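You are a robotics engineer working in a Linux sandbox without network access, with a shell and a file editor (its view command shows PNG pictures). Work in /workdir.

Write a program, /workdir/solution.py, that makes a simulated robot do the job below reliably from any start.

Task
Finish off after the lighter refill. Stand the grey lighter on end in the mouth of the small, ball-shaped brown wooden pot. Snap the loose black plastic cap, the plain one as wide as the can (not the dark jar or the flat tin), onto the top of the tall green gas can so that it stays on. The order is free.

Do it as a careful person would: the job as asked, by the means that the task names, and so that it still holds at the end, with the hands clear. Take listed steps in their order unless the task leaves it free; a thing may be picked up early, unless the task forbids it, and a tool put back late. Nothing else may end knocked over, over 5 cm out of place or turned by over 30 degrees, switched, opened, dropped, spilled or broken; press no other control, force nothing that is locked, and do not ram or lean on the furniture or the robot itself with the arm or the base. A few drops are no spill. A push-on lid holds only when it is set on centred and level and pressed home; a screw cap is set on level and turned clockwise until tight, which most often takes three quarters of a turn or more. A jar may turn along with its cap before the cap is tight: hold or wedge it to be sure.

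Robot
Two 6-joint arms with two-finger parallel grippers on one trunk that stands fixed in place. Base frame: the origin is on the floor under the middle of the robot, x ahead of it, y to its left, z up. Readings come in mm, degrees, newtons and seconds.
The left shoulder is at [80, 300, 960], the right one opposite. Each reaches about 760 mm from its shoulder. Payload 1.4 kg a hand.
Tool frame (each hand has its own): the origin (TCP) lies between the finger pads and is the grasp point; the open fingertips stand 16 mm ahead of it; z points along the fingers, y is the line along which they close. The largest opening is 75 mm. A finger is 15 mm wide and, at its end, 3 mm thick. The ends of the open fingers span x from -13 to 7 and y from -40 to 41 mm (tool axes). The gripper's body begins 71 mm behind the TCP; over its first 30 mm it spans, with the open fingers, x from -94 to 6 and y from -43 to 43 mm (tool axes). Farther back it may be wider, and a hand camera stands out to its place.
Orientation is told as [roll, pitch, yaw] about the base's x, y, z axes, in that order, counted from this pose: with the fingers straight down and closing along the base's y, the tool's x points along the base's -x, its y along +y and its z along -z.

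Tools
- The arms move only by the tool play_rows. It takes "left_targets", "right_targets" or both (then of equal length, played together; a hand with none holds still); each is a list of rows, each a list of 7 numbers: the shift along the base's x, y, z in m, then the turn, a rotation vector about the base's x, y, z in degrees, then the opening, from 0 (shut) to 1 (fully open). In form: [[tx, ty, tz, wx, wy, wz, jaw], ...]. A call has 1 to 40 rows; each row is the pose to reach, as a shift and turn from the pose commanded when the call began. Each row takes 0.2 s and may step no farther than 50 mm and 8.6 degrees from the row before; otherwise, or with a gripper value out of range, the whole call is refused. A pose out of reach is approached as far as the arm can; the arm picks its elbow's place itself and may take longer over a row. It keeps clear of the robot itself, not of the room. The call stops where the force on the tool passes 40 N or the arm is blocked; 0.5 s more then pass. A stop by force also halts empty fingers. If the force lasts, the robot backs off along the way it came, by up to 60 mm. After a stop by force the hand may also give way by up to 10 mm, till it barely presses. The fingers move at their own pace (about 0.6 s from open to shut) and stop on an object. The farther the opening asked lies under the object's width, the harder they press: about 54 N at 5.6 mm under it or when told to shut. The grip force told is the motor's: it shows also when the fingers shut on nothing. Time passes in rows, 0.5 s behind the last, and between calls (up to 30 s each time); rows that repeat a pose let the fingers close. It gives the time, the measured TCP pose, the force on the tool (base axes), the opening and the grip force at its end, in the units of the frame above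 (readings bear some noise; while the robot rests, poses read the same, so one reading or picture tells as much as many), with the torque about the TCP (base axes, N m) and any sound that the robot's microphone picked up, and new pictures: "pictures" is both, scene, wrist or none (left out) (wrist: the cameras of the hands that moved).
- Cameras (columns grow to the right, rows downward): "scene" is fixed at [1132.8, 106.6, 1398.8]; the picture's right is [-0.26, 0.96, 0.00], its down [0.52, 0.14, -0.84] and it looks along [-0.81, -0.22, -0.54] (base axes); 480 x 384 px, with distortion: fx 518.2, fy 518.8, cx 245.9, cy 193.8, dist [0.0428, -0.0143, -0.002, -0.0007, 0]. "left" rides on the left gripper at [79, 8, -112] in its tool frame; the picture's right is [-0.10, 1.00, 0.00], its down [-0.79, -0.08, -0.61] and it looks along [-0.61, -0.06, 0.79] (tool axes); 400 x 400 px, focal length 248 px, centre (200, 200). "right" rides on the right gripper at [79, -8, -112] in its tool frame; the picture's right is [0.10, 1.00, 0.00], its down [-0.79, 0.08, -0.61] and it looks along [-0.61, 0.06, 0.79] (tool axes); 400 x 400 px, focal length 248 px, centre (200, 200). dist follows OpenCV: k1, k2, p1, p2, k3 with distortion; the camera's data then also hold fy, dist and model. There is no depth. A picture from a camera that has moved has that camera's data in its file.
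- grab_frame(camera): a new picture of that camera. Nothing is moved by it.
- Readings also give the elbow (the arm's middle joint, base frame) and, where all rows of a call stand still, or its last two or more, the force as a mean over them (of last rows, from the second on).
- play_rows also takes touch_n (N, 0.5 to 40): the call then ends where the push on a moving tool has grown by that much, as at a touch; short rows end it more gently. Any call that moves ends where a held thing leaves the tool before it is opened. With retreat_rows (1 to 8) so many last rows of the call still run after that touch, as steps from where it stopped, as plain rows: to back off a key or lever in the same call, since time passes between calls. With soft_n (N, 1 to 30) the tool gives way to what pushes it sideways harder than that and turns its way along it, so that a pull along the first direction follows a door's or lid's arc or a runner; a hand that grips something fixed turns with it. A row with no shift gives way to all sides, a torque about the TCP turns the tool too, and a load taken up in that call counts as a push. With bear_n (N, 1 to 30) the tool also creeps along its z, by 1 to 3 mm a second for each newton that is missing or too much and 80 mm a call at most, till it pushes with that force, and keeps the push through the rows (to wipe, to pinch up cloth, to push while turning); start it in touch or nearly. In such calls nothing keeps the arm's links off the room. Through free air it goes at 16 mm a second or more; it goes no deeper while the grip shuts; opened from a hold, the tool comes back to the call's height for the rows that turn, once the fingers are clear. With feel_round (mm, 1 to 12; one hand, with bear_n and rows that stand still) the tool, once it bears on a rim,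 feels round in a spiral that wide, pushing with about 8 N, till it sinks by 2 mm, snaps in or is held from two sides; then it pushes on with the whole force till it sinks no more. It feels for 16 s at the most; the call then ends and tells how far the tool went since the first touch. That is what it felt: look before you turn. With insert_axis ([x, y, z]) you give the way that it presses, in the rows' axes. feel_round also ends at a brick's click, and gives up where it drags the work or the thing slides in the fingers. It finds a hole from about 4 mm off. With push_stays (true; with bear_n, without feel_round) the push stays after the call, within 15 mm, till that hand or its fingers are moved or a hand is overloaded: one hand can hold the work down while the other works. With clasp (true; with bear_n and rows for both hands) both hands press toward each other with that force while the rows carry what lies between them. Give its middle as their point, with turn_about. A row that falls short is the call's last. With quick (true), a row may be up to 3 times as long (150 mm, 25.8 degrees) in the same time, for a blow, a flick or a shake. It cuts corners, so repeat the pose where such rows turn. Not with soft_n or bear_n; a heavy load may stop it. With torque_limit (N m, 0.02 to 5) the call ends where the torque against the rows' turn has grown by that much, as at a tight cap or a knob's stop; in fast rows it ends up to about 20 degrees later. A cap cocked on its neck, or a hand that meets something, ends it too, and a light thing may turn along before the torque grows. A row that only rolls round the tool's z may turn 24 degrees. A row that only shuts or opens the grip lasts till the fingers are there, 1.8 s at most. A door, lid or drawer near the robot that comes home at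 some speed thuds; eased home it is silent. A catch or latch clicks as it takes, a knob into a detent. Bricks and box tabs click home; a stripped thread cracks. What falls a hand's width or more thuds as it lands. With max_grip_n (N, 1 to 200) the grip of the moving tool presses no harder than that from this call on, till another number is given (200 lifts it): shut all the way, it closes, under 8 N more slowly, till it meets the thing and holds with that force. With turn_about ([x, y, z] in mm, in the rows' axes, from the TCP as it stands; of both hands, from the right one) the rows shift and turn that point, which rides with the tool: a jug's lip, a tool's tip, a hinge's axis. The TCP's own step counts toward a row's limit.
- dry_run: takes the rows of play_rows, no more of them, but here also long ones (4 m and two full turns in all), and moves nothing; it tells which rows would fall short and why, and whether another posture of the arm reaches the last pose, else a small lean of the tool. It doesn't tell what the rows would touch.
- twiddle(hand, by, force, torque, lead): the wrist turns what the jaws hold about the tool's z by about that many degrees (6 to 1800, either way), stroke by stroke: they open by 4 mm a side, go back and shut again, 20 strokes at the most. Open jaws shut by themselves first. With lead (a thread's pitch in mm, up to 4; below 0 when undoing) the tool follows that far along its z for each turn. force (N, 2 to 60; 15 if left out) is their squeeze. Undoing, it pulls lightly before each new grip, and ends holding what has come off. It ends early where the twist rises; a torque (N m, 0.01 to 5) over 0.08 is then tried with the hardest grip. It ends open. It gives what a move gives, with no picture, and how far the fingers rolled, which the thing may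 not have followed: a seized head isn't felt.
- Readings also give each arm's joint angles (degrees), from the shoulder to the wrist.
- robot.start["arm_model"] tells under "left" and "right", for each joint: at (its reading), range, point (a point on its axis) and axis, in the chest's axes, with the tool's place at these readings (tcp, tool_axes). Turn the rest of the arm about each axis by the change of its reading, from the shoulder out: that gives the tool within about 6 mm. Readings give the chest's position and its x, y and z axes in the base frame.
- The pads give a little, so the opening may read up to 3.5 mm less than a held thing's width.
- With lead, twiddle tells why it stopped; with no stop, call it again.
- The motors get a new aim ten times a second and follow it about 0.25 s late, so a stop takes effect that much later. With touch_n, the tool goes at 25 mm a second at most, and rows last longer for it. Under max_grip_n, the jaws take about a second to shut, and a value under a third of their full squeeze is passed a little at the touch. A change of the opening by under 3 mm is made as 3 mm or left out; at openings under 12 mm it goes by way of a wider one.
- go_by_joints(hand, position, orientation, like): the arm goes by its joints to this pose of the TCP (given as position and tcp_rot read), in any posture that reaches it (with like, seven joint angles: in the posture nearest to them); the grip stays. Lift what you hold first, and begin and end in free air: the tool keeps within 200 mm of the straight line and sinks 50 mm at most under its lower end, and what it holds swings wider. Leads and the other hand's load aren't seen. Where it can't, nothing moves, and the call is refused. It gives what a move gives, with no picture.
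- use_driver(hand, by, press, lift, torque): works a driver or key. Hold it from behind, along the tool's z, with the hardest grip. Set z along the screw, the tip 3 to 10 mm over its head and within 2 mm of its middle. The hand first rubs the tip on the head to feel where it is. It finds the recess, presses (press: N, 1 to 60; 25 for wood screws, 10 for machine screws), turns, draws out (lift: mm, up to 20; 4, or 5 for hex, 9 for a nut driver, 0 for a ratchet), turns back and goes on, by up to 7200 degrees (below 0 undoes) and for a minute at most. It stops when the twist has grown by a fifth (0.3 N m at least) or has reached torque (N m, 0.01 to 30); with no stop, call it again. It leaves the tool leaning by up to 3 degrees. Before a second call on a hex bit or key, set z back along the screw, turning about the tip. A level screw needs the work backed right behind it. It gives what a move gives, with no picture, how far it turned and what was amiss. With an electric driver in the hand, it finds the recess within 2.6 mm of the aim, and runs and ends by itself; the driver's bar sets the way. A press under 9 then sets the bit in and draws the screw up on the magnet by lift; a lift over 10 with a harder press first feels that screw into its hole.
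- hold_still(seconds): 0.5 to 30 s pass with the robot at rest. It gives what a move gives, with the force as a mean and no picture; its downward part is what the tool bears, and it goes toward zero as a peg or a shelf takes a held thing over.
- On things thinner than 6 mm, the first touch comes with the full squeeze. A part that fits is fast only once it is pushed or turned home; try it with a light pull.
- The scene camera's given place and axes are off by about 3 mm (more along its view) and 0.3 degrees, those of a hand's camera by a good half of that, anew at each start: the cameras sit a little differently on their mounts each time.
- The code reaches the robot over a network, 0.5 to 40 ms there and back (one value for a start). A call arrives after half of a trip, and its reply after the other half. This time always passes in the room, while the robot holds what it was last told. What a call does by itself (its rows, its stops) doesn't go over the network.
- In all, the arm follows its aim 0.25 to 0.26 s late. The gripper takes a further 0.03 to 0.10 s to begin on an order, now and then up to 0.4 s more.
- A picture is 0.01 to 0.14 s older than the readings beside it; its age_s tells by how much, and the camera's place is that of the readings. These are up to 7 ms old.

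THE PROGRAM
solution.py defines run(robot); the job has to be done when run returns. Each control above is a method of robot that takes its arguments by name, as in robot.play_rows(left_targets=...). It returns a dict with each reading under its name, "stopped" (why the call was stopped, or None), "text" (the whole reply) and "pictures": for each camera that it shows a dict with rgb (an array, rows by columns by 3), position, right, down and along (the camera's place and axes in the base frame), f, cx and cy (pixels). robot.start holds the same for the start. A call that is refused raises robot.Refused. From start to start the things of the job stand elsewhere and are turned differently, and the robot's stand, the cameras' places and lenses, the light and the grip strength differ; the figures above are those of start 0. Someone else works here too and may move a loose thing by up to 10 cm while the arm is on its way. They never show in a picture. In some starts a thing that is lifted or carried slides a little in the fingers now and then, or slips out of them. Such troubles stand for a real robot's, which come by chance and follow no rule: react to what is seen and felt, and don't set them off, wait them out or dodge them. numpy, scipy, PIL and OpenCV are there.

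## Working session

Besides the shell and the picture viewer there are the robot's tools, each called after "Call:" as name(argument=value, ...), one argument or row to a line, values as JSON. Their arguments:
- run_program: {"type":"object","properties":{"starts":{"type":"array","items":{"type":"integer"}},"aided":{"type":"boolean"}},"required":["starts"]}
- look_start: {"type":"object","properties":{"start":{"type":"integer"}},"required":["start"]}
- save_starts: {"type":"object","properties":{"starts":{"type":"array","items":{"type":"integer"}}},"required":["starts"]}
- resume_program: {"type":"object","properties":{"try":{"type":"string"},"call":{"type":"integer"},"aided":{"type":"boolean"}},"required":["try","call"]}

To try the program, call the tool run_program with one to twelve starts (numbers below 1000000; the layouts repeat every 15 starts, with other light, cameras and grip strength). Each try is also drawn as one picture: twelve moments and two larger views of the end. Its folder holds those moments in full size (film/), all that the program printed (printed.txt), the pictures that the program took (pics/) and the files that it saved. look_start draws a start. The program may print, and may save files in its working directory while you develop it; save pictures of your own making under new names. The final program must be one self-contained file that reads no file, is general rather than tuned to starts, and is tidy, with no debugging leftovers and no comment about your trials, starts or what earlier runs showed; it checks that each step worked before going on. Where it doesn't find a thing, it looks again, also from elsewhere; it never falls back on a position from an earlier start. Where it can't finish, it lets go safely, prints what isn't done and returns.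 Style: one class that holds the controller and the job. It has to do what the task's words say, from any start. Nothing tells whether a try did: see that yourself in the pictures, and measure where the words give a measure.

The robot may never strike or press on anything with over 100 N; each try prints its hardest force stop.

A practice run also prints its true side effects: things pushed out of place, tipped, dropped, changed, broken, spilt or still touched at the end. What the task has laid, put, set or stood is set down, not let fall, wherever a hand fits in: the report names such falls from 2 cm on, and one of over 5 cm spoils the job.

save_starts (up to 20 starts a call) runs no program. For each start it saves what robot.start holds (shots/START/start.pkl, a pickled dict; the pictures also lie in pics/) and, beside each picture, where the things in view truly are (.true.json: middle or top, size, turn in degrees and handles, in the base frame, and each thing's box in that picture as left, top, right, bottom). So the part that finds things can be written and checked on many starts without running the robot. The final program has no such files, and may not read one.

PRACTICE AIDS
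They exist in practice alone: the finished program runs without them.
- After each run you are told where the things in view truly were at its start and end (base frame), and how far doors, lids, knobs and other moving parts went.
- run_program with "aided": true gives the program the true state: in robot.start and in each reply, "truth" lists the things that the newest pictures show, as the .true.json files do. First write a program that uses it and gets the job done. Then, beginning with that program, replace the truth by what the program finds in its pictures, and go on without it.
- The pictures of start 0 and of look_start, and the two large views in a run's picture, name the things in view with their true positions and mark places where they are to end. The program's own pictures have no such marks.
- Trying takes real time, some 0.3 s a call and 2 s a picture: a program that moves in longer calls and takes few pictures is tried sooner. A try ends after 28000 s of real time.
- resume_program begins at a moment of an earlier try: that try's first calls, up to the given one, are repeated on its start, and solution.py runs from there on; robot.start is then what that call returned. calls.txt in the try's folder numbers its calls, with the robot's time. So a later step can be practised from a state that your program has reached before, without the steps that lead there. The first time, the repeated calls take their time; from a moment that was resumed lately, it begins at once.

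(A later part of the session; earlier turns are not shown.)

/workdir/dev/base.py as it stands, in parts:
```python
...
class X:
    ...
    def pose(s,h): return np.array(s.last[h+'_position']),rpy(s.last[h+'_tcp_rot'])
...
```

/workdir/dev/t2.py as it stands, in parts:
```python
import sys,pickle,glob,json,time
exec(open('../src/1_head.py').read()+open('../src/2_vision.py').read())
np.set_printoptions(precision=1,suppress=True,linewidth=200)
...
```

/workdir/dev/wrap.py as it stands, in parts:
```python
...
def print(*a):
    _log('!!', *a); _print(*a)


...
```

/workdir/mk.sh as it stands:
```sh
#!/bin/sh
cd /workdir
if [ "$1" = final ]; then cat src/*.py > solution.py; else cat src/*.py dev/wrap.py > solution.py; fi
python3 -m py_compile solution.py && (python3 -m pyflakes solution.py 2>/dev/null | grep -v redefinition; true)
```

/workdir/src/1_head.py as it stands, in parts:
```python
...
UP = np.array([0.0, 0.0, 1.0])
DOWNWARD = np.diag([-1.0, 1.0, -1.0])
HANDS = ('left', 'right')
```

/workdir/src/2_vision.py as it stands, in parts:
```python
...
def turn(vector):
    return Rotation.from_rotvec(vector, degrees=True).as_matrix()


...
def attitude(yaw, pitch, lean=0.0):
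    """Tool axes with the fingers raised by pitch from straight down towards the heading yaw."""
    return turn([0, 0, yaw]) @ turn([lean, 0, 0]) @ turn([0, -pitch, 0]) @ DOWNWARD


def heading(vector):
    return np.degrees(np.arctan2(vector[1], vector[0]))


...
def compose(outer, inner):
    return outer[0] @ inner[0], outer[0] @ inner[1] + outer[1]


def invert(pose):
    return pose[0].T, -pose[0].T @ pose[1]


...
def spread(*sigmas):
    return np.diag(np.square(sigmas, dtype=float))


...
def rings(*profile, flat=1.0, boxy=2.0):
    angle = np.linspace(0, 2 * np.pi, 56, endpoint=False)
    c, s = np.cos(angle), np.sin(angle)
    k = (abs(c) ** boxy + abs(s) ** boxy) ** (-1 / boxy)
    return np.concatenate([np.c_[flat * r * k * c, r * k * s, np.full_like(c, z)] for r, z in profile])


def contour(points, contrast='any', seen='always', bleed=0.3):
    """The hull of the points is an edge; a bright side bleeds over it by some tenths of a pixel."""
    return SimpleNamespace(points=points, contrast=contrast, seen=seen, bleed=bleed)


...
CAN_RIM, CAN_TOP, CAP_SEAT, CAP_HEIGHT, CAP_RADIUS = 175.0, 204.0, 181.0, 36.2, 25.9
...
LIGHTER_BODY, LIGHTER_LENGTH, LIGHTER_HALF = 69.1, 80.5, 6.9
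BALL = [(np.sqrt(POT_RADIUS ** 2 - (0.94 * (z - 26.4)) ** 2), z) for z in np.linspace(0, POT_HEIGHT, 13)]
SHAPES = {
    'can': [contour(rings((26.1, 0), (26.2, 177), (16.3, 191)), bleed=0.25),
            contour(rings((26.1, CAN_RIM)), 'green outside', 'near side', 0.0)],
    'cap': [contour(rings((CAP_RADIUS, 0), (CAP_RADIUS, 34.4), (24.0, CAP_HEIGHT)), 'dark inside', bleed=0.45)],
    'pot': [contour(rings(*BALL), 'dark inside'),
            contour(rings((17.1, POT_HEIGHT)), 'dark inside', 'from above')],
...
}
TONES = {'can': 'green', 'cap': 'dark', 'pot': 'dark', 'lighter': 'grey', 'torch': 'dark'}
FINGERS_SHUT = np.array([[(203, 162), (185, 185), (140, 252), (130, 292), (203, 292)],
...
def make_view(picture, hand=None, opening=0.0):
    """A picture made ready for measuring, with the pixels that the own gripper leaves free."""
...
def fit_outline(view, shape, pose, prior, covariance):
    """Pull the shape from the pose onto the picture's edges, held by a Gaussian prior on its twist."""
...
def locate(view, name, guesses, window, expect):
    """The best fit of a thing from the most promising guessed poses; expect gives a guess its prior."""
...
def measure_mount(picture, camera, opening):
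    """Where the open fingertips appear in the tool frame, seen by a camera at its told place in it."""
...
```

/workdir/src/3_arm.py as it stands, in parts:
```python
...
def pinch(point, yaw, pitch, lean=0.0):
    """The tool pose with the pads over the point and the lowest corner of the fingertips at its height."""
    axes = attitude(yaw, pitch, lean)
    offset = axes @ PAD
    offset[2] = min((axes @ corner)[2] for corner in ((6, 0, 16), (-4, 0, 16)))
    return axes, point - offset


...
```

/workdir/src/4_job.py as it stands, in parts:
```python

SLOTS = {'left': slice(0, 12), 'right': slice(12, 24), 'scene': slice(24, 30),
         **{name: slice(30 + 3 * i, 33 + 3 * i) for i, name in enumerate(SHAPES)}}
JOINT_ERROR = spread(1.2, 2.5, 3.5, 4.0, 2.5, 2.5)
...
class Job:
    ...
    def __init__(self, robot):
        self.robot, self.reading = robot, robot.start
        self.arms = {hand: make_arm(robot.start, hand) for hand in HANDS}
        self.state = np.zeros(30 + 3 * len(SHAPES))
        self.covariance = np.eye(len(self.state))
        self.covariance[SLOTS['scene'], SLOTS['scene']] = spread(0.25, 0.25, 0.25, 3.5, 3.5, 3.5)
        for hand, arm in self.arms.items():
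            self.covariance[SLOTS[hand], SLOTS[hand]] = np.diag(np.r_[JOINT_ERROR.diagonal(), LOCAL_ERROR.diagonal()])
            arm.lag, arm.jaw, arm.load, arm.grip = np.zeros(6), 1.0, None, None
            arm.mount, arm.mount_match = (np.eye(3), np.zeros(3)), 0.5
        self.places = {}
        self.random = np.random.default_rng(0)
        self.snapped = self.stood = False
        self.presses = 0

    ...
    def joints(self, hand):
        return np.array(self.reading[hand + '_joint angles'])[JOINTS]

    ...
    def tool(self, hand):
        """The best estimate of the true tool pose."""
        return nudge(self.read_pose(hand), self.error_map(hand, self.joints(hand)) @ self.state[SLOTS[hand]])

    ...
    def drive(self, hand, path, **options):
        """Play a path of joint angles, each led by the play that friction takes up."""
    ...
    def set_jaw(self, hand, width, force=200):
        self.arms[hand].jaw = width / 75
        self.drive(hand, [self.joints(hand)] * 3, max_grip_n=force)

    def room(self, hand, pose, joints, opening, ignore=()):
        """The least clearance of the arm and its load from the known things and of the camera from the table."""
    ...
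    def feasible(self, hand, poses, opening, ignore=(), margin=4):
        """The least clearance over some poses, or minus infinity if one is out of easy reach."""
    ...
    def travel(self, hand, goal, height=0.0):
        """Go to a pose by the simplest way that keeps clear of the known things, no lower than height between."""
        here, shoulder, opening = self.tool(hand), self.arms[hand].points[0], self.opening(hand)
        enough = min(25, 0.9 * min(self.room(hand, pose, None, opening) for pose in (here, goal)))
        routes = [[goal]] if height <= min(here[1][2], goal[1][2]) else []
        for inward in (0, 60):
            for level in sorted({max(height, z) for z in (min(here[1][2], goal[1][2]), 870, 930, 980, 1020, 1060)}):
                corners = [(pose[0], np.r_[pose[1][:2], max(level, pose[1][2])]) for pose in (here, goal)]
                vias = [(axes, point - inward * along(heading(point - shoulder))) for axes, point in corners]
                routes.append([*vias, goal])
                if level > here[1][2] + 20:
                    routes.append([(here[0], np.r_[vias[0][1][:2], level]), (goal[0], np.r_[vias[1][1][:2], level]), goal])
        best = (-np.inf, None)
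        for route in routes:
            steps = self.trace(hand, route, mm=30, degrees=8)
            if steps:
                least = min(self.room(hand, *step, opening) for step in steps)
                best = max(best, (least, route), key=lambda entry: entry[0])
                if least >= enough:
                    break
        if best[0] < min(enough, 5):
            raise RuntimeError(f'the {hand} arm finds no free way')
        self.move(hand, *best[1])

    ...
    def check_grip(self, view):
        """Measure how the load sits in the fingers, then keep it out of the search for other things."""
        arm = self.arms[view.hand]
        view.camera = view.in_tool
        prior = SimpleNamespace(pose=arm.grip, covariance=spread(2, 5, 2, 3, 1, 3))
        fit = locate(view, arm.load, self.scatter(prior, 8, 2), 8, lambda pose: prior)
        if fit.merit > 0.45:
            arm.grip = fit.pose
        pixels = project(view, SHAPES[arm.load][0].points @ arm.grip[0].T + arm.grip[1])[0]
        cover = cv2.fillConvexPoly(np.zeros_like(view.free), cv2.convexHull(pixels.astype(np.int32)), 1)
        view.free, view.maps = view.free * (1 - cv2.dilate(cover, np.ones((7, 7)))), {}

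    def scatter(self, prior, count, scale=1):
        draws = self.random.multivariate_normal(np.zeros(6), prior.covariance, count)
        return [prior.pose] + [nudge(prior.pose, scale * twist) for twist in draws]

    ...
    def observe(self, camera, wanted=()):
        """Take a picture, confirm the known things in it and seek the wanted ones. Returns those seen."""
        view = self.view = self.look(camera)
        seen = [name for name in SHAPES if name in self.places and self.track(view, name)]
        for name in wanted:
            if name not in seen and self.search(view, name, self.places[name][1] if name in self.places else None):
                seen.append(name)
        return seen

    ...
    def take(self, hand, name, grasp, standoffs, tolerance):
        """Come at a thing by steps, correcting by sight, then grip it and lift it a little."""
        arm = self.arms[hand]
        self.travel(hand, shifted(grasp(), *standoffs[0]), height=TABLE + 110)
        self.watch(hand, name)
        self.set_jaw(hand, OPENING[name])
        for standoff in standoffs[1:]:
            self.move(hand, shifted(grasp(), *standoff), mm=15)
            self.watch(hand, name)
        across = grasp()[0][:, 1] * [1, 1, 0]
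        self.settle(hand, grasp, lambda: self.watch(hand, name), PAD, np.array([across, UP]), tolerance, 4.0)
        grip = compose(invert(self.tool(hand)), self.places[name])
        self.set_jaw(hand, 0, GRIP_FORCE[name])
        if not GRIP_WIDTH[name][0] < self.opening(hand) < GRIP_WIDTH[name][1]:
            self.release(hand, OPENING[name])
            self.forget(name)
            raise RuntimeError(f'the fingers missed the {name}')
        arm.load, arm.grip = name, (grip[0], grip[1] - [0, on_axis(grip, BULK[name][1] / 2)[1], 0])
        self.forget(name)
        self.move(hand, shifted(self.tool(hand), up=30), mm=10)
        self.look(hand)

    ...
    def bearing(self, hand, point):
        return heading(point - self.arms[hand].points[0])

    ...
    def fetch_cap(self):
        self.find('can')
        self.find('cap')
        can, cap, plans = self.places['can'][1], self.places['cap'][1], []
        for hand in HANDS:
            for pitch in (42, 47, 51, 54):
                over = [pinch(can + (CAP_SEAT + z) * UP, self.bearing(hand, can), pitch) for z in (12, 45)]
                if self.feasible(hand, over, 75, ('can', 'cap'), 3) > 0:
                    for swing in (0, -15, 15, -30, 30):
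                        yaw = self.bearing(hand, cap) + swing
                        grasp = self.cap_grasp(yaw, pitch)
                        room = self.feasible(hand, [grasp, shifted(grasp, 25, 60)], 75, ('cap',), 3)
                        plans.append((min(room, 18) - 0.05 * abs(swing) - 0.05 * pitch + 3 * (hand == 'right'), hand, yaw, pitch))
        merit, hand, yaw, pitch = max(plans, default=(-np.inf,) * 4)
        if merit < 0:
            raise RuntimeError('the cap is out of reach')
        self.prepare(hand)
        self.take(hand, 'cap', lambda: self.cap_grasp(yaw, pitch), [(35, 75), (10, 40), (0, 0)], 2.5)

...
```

View /workdir/v/a.png

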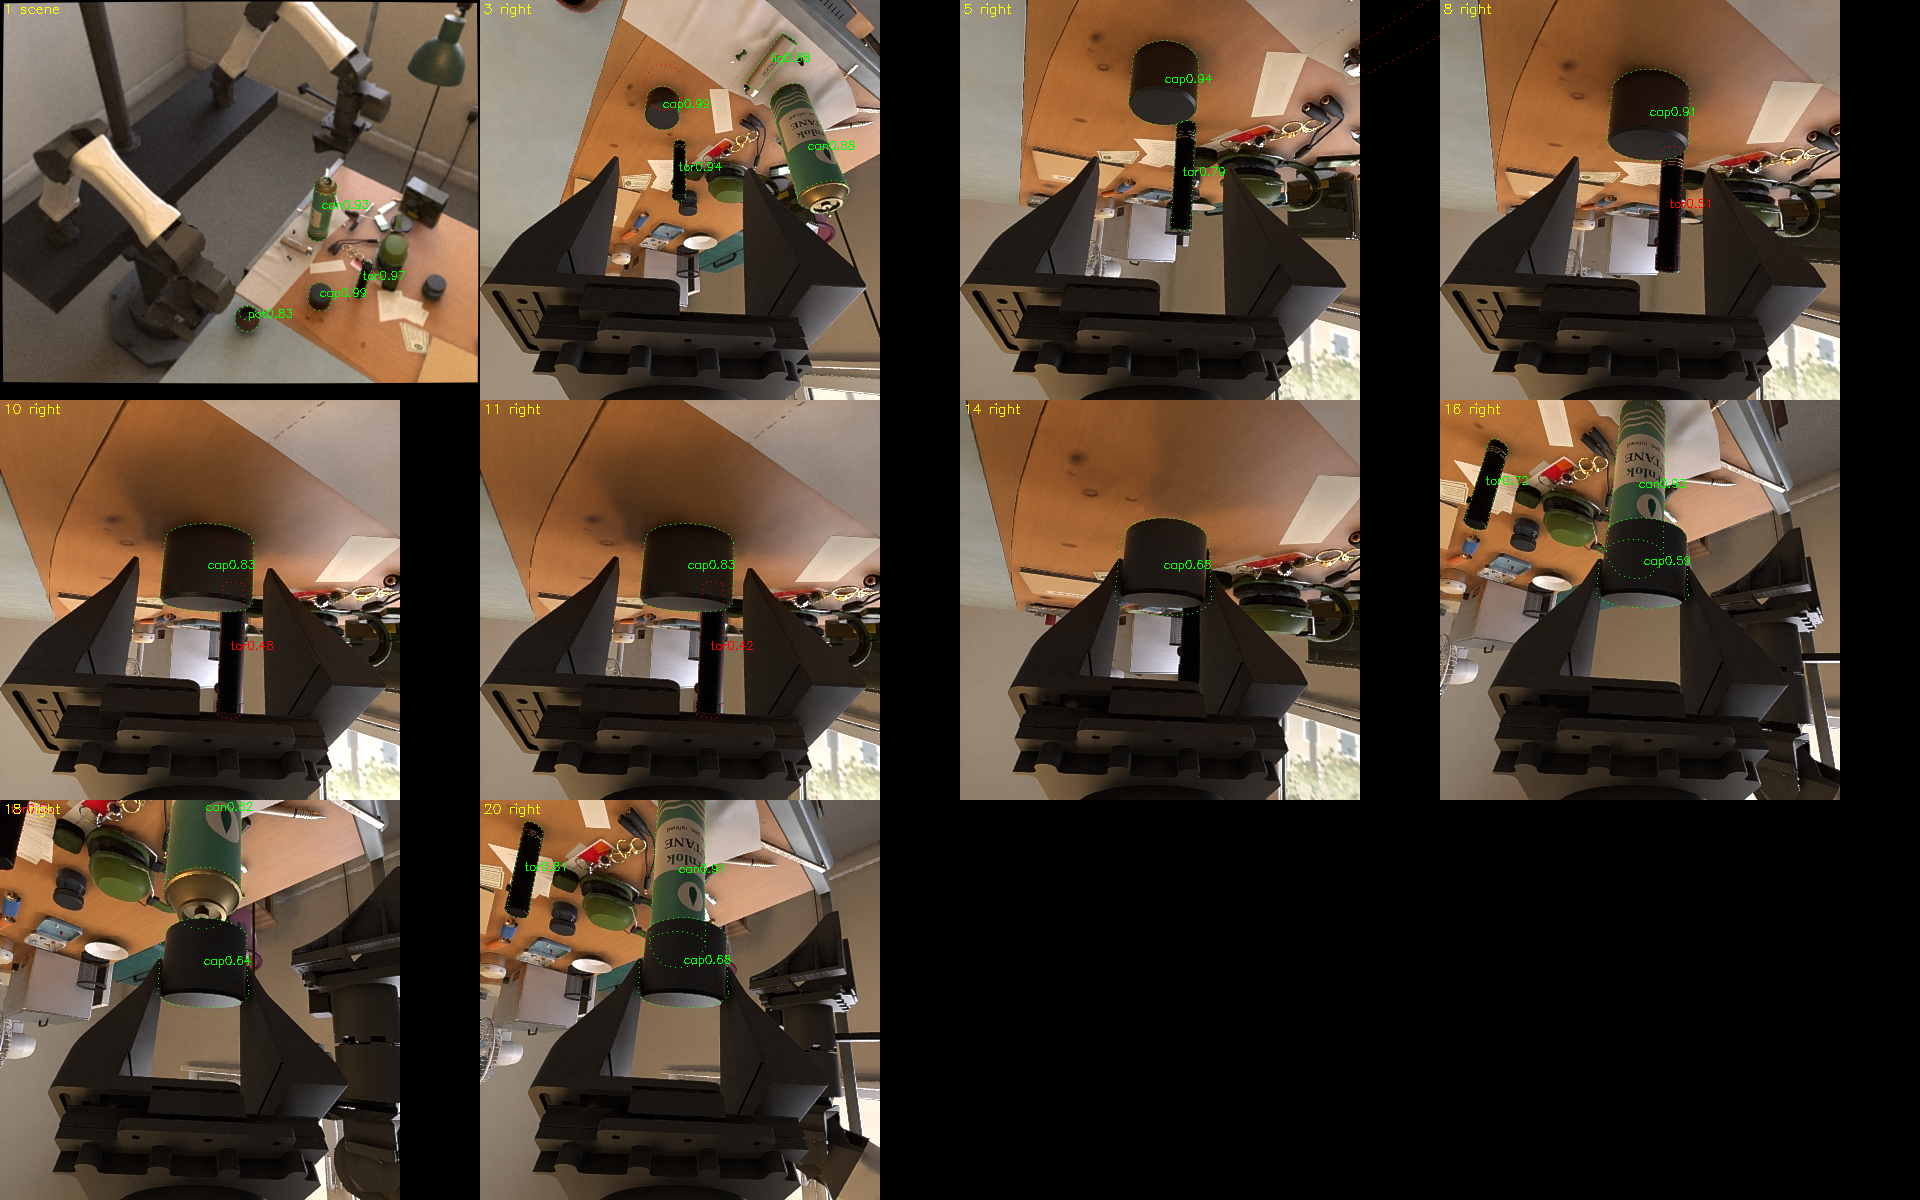

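```bash
cd /workdir; cat > dev/tt.py <<'EOF'
import sys,pickle,glob
d=glob.glob('/workdir/runs/'+sys.argv[1])[0]
L=pickle.load(open(d+'/calls.pkl','rb'))
for i,(n,k,o) in enumerate(L['calls']):
    for t in o.get('truth') or []:
        if any(a in t['name'] for a in sys.argv[2:]): print(i+1,{a:b for a,b in t.items() if a in('name','centre','size','yaw','tilt','foot_top_z')})
EOF
python3 dev/tt.py 012_start4 'can cap'; python3 dev/sh.py 012_start4 2 2.2 11 14 16 18
```

```text
2 {'name': 'can cap', 'centre': [600.0, -50.0, 778.0], 'size': [54.0, 54.0, 36.0], 'yaw': 0.0, 'tilt': 0, 'foot_top_z': [760.0, 796.0]}
4 {'name': 'can cap', 'centre': [600.0, -50.0, 778.0], 'size': [54.0, 54.0, 36.0], 'yaw': 0.0, 'tilt': 0, 'foot_top_z': [760.0, 796.0]}
5 {'name': 'can cap', 'centre': [600.0, -50.0, 778.0], 'size': [54.0, 54.0, 36.0], 'yaw': 0.0, 'tilt': 0, 'foot_top_z': [760.0, 796.0]}
6 {'name': 'can cap', 'centre': [600.0, -50.0, 778.0], 'size': [54.0, 54.0, 36.0], 'yaw': 0.0, 'tilt': 0, 'foot_top_z': [760.0, 796.0]}
7 {'name': 'can cap', 'centre': [600.0, -50.0, 778.0], 'size': [54.0, 54.0, 36.0], 'yaw': 0.0, 'tilt': 0, 'foot_top_z': [760.0, 796.0]}
8 {'name': 'can cap', 'centre': [600.0, -50.0, 778.0], 'size': [54.0, 54.0, 36.0], 'yaw': 0.0, 'tilt': 0, 'foot_top_z': [760.0, 796.0]}
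9 {'name': 'can cap', 'centre': [600.0, -50.0, 778.0], 'size': [54.0, 54.0, 36.0], 'yaw': 0.0, 'tilt': 0, 'foot_top_z': [760.0, 796.0]}
10 {'name': 'can cap', 'centre': [600.0, -50.0, 778.0], 'size': [54.0, 54.0, 36.0], 'yaw': 0.0, 'tilt': 0, 'foot_top_z': [760.0, 796.0]}
11 {'name': 'can cap', 'centre': [600.0, -50.0, 778.0], 'size': [54.0, 54.0, 36.0], 'yaw': 0.0, 'tilt': 0, 'foot_top_z': [760.0, 796.0]}
12 {'name': 'can cap', 'centre': [602.0, -52.0, 778.0], 'size': [54.0, 54.0, 36.0], 'yaw': 1.0, 'tilt': 0, 'foot_top_z': [760.0, 796.0]}
13 {'name': 'can cap', 'centre': [604.0, -51.0, 806.0], 'size': [54.0, 54.0, 36.0], 'yaw': 1.0, 'tilt': 0, 'foot_top_z': [787.0, 824.0]}
14 {'name': 'can cap', 'centre': [604.0, -51.0, 806.0], 'size': [54.0, 54.0, 36.0], 'yaw': 1.0, 'tilt': 0, 'foot_top_z': [787.0, 824.0]}
15 {'name': 'can cap', 'centre': [443.0, 64.0, 983.0], 'size': [54.0, 54.0, 36.0], 'yaw': 19.0, 'tilt': 9, 'foot_top_z': [960.0, 1007.0]}
16 {'name': 'can cap', 'centre': [443.0, 64.0, 983.0], 'size': [54.0, 54.0, 36.0], 'yaw': 19.0, 'tilt': 9, 'foot_top_z': [960.0, 1007.0]}
17 {'name': 'can cap', 'centre': [486.0, 103.0, 997.0], 'size': [54.0, 54.0, 36.0], 'yaw': 19.0, 'tilt': 4, 'foot_top_z': [977.0, 1017.0]}
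18 {'name': 'can cap', 'centre': [486.0, 103.0, 997.0], 'size': [54.0, 54.0, 36.0], 'yaw': 19.0, 'tilt': 4, 'foot_top_z': [977.0, 1017.0]}
19 {'name': 'can cap', 'centre': [439.0, 56.0, 991.0], 'size': [54.0, 54.0, 36.0], 'yaw': 19.0, 'tilt': 5, 'foot_top_z': [970.0, 1011.0]}
20 {'name': 'can cap', 'centre': [439.0, 56.0, 991.0], 'size': [54.0, 54.0, 36.0], 'yaw': 19.0, 'tilt': 5, 'foot_top_z': [970.0, 1011.0]}
21 {'name': 'can cap', 'centre': [379.0, -301.0, 993.0], 'size': [54.0, 54.0, 36.0], 'yaw': -30.0, 'tilt': 38, 'foot_top_z': [957.0, 1028.0]}
```

View /workdir/v/a.png

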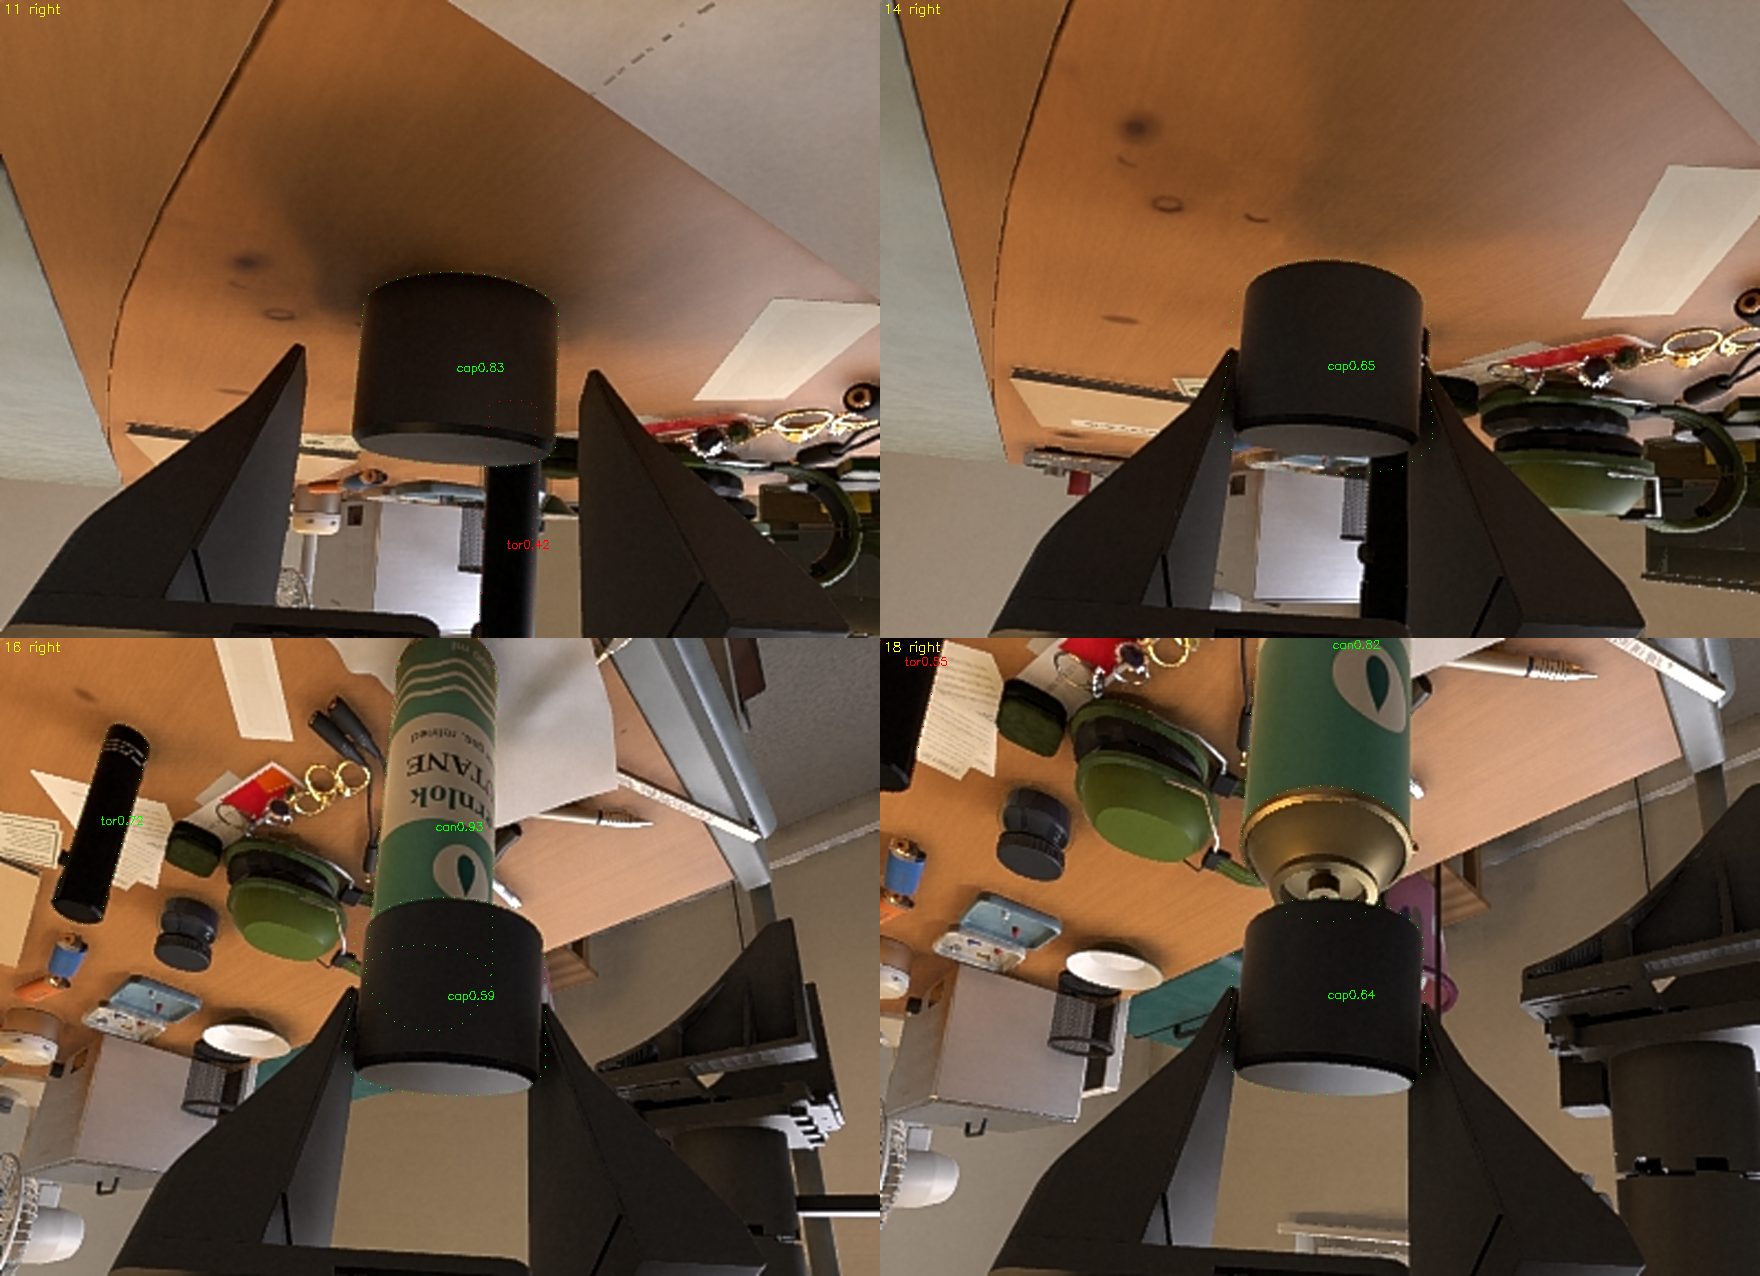

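```bash
cd /workdir; cat > dev/lib.py <<'EOF'
import pickle,glob,sys,numpy as np
for f in sorted(glob.glob('/workdir/src/*.py')): exec(compile(open(f).read(),f,'exec'))
np.set_printoptions(precision=2,suppress=True,linewidth=200)
def load(run):
    return pickle.load(open(glob.glob('/workdir/runs/'+run)[0]+'/calls.pkl','rb'))
def rpose(o,hand):
    return Rotation.from_euler('xyz',o[hand+'_tcp_rot'],degrees=True).as_matrix()@DOWNWARD,np.array(o[hand+'_position'],float)
def frames(L):
    """(n, camera, picture, reading, truth)"""
    rd=L['start']; out=[]
    for i,(n,k,o) in enumerate(L['calls']):
        if n=='grab_frame': out.append((i+1,k['camera'],o['pictures'][k['camera']],rd,{t['name']:t for t in o.get('truth') or []}))
        else: rd=o
    return out
def toolviews(L):
    """views with camera in the tool frame"""
    mount={h:((np.eye(3),np.zeros(3)),.5) for h in HANDS}; V={}
    for n,cam,p,rd,tr in frames(L):
        if cam=='scene': continue
        w=rd[cam+'_grip_width']; v=make_view(p,cam,w); told=compose(invert(rpose(rd,cam)),v.camera)
        if w>73 and mount[cam][1]<.9:
            f=measure_mount(p,told,w)
            if f.match>mount[cam][1]: mount[cam]=(invert(f.pose),f.match)
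        v.camera=compose(mount[cam][0],told); v.w=w; v.rd=rd; v.tr=tr; V[n]=v
    return V
EOF
cat > dev/sq.py <<'EOF'
from lib import *
V=toolviews(load('012_start4'))
p=42.5; R=attitude(0,p).T
g=(R,np.array([13,0,24.]))
pr=spread(2,5,2,3,3,3)
f=fit_outline(V[11],SHAPES['cap'],g,g,pr); f=fit_outline(V[11],SHAPES['cap'],f.pose,g,pr); print('free',f.match,f.pose[1],f.pose[0][:,2],np.degrees(np.arctan2(-f.pose[0][0,2],-f.pose[0][2,2])))
g=(f.pose[0],f.pose[1]*[1,0,1])
for n in (14,16,18,20):
  res=[]
  for sy in (.86,.88,.9,.92,.94):
    for sx in (1,1.03,1.06,1.09):
        sh=[contour(SHAPES['cap'][0].points*[sx,sy,1],'dark inside',bleed=.45)]
        f=fit_outline(V[n],sh,g,g,pr); f=fit_outline(V[n],sh,f.pose,g,pr)
        res.append((f.match,sx,sy,f.pose[1],np.degrees(np.arctan2(-f.pose[0][0,2],-f.pose[0][2,2]))))
  print(n,V[n].w)
  for r in res:
    if r[2] in(.88,.9,.92): print('  %.2f'%r[0],*r[1:4],'%.1f'%r[4])
EOF
cd dev; python3 sq.py
```

```text
free 0.8272978903127234 [12.76  2.25 24.35] [-0.66  0.   -0.75] 41.61624509836631
14 47.3
  0.73 1 0.88 [16.05 -0.25 20.66] 40.4
  0.73 1.03 0.88 [15.87 -0.26 20.75] 41.0
  0.73 1.06 0.88 [15.64 -0.26 20.9 ] 41.5
  0.76 1.09 0.88 [15.48 -0.27 20.96] 42.1
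  0.72 1 0.9 [14.77 -0.03 22.77] 39.0
  0.72 1.03 0.9 [14.62 -0.03 22.8 ] 39.7
  0.74 1.06 0.9 [14.45 -0.04 22.88] 40.4
  0.73 1.09 0.9 [14.31 -0.03 22.92] 41.0
  0.67 1 0.92 [14.36  0.42 23.36] 38.6
  0.67 1.03 0.92 [14.18  0.41 23.47] 39.3
  0.69 1.06 0.92 [14.14  0.44 23.3 ] 40.1
  0.69 1.09 0.92 [14.1   0.47 23.15] 40.8
16 47.3
  0.77 1 0.88 [16.51 -0.33 22.22] 43.1
  0.77 1.03 0.88 [16.4  -0.34 22.19] 43.7
  0.78 1.06 0.88 [16.31 -0.34 22.1 ] 44.2
  0.78 1.09 0.88 [16.2  -0.37 22.06] 44.7
  0.77 1 0.9 [15.28 -0.19 24.32] 41.9
  0.77 1.03 0.9 [15.15 -0.18 24.34] 42.5
  0.78 1.06 0.9 [15.04 -0.19 24.31] 43.1
  0.78 1.09 0.9 [14.91 -0.18 24.3 ] 43.6
  0.78 1 0.92 [14.07  0.03 26.36] 40.6
  0.78 1.03 0.92 [13.94  0.01 26.38] 41.3
  0.79 1.06 0.92 [13.8  -0.01 26.4 ] 41.9
  0.79 1.09 0.92 [13.67 -0.01 26.44] 42.5
18 47.3
  0.76 1 0.88 [16.45 -0.51 22.  ] 43.1
  0.77 1.03 0.88 [16.31 -0.52 22.05] 43.7
  0.77 1.06 0.88 [16.12 -0.52 22.17] 44.2
  0.77 1.09 0.88 [15.99 -0.54 22.19] 44.6
  0.75 1 0.9 [15.2  -0.41 24.08] 41.8
  0.74 1.03 0.9 [15.07 -0.41 24.11] 42.4
  0.74 1.06 0.9 [14.92 -0.41 24.18] 43.0
  0.74 1.09 0.9 [14.78 -0.41 24.21] 43.5
  0.74 1 0.92 [14.17 -0.36 25.79] 40.8
  0.75 1.03 0.92 [13.85 -0.31 26.14] 41.2
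  0.75 1.06 0.92 [13.72 -0.32 26.16] 41.9
  0.75 1.09 0.92 [13.58 -0.32 26.2 ] 42.4
20 47.3
  0.79 1 0.88 [16.92 -0.44 22.07] 43.3
  0.79 1.03 0.88 [16.78 -0.43 22.09] 43.9
  0.78 1.06 0.88 [16.67 -0.46 22.06] 44.4
  0.78 1.09 0.88 [16.54 -0.47 22.05] 44.9
  0.77 1 0.9 [15.69 -0.33 24.13] 42.0
  0.77 1.03 0.9 [15.55 -0.33 24.17] 42.7
  0.77 1.06 0.9 [15.41 -0.33 24.2 ] 43.2
  0.77 1.09 0.9 [15.26 -0.34 24.25] 43.7
  0.77 1 0.92 [14.44 -0.19 26.22] 40.8
  0.76 1.03 0.92 [14.33 -0.2  26.22] 41.5
  0.77 1.06 0.92 [14.2  -0.21 26.26] 42.1
  0.77 1.09 0.92 [14.05 -0.22 26.32] 42.7
```

```bash
cd /workdir; python3 - <<'EOF'
import re
def sub(f,a,b,n=1):
    s=open(f).read(); assert a in s,(f,a); open(f,'w').write(s.replace(a,b) if n==0 else s.replace(a,b,n))
V='src/2_vision.py'; J='src/4_job.py'
sub(V,"""    'pot': [contour(rings(*BALL)""","""    'squeezed cap': [contour(rings(*CAP_PROFILE) * [1.04, 0.905, 1], 'dark inside', bleed=0.45)],
    'pot': [contour(rings(*BALL)""")
sub(V,"contour(rings((CAP_RADIUS, 0), (CAP_RADIUS, 34.4), (24.0, CAP_HEIGHT)), 'dark","contour(rings(*CAP_PROFILE), 'dark")
sub(V,"BALL = [","CAP_PROFILE = [(CAP_RADIUS, 0), (CAP_RADIUS, 34.4), (24.0, CAP_HEIGHT)]\nBALL = [")
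sub(V,"'cap': 'dark', 'pot'","'cap': 'dark', 'squeezed cap': 'dark', 'pot'")
sub(J,"SLOTS = {","THINGS = ('can', 'cap', 'pot', 'lighter', 'torch')\nSLOTS = {")
sub(J,"enumerate(SHAPES)","enumerate(THINGS)")
sub(J,"3 * len(SHAPES)","3 * len(THINGS)")
sub(J,"for name in SHAPES if","for name in THINGS if")
sub(J,"""        fit = locate(view, arm.load, self.scatter(prior, 8, 2), 8, lambda pose: prior)""","""        shape = 'squeezed cap' if arm.load == 'cap' else arm.load
        fit = locate(view, shape, self.scatter(prior, 8, 2), 8, lambda pose: prior)""")
sub(J,"SHAPES[arm.load][0].points","SHAPES[shape][0].points")
sub(J,"""        self.arms[hand].jaw = width / 75
        self.drive(hand, [self.joints(hand)] * 3, max_grip_n=force)""","""        if self.arms[hand].jaw != width / 75:
            self.arms[hand].jaw = width / 75
            self.drive(hand, [self.joints(hand)] * 3, max_grip_n=force)""")
sub(J,"enough = min(25, 0.9 * min(self.room(hand, pose, None, opening) for pose in (here, goal)))","enough = min(25, min(self.room(hand, pose, None, opening) for pose in (here, goal)) - 2)")
sub(J,"""        grip = compose(invert(self.tool(hand)), self.places[name])
""","""        axes, foot = self.places[name]
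        axes = turn([0, 0, heading(across) - 90]) if name == 'cap' else axes
        grip = compose(invert(self.tool(hand)), (axes, foot))
""")
sub(J,"""            for pitch in (42, 47, 51, 54):
                over = [pinch(can + (CAP_SEAT + z) * UP, self.bearing(hand, can), pitch) for z in (12, 45)]
                if self.feasible(hand, over, 75, ('can', 'cap'), 3) > 0:
""","""            reaches = [pitch for pitch in range(32, 56, 4) if self.feasible(hand, [pinch(
                can + (CAP_SEAT + z) * UP, self.bearing(hand, can), pitch) for z in (12, 45)], 75, ('can', 'cap'), 3) > 0]
            for pitch in (40, 44, 48, 52):
                if pitch in reaches:
""")
sub(J,"plans.append((min(room, 18) - 0.05 * abs(swing) - 0.05 * pitch + 3 * (hand == 'right'), hand, yaw, pitch))",
"""spare = min(pitch - reaches[0], 8) + 3 * (hand == 'right')
                        plans.append((min(room, 15) + spare - 0.05 * (abs(swing) + pitch), hand, yaw, pitch))""")
EOF
./mk.sh
```

```text
(no output)
```

Call:
run_program(
  starts=[4],
  aided=true,
)

```text
start 4: the program ran to its end; ended at 86 s after 76 calls; force stops 0; side effects: torch tipped; butane can tipped; butane can/cap tipped; butane can was pushed out of place; torch was pushed out of place; butane can/cap is still touched; picture: runs/013_start4/film.png
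truly, at the start (base frame, mm): pocket lighter middle [478.0, 45.0, 768.0], turned -85.0 degrees; small wooden pot middle [501.0, -195.0, 784.0], turned -97.0 degrees; butane can middle [499.0, 113.0, 857.0], turned -75.0 degrees; square file middle [433.0, 267.0, 763.0], turned -65.0 degrees; mechanical pencil middle [499.0, 219.0, 764.0], turned -48.0 degrees; steel micro spatula middle [465.0, 155.0, 762.0], turned 6.0 degrees; stubby screwdriver middle [562.0, 221.0, 770.0], turned 14.0 degrees; ballpoint pen middle [566.0, 215.0, 765.0], turned -94.0 degrees; clipper lever middle [604.0, 291.0, 767.0], turned to -0.0 degrees (shut 0.0, open 360.0); nail clipper middle [605.0, 293.0, 765.0], turned -109.0 degrees; brass spacer middle [618.0, 331.0, 764.0], turned 16.0 degrees; thick filling nozzle middle [450.0, 78.0, 767.0], turned 0.0 degrees; chewing gum pack middle [617.0, 234.0, 764.0], turned -39.0 degrees; splitter lead middle [580.0, 142.0, 764.0]; splitter lead middle [588.0, 138.0, 764.0]; splitter socket middle [552.0, 97.0, 765.0], turned 82.0 degrees
truly, at the end (base frame, mm): pocket lighter middle [499.0, 33.0, 768.0], turned -87.0 degrees; small wooden pot middle [501.0, -195.0, 784.0], turned -97.0 degrees; butane can middle [622.0, -51.0, 786.0], turned -16.0 degrees; can cap middle [369.0, -320.0, 961.0], turned -81.0 degrees; square file middle [433.0, 267.0, 763.0], turned -65.0 degrees; mechanical pencil middle [499.0, 219.0, 764.0], turned -48.0 degrees; steel micro spatula middle [465.0, 154.0, 762.0], turned 6.0 degrees; stubby screwdriver middle [562.0, 221.0, 770.0], turned 14.0 degrees; ballpoint pen middle [566.0, 215.0, 765.0], turned -94.0 degrees; clipper lever middle [604.0, 291.0, 767.0], turned to -0.0 degrees (shut 0.0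, open 360.0); nail clipper middle [605.0, 293.0, 765.0], turned -109.0 degrees; brass spacer middle [618.0, 331.0, 764.0], turned 16.0 degrees; thick filling nozzle middle [484.0, 91.0, 764.0], turned -104.0 degrees; chewing gum pack middle [617.0, 234.0, 764.0], turned -39.0 degrees; splitter lead middle [580.0, 142.0, 764.0]; splitter lead middle [588.0, 138.0, 764.0]
truly, parts that move: clipper lever turns from 0 (shut) to 360 (open) degrees: -0 at the start, -0 to -0 on the way, -0 at the end; valve stem slides from 0 (shut) to 2 (open) mm: -0 at the start, -0 to -0 on the way, -0 at the end; torch button slides from 0 (shut) to 2 (open) mm: -0 at the start, -0 to -0 on the way, -0 at the end
setback: the right hand does not settle
setback: the can is not where it was
setback: the lighter has moved
setback: the right arm finds no free way
t 85.8 calls 76 pics 37 cpu 24
```

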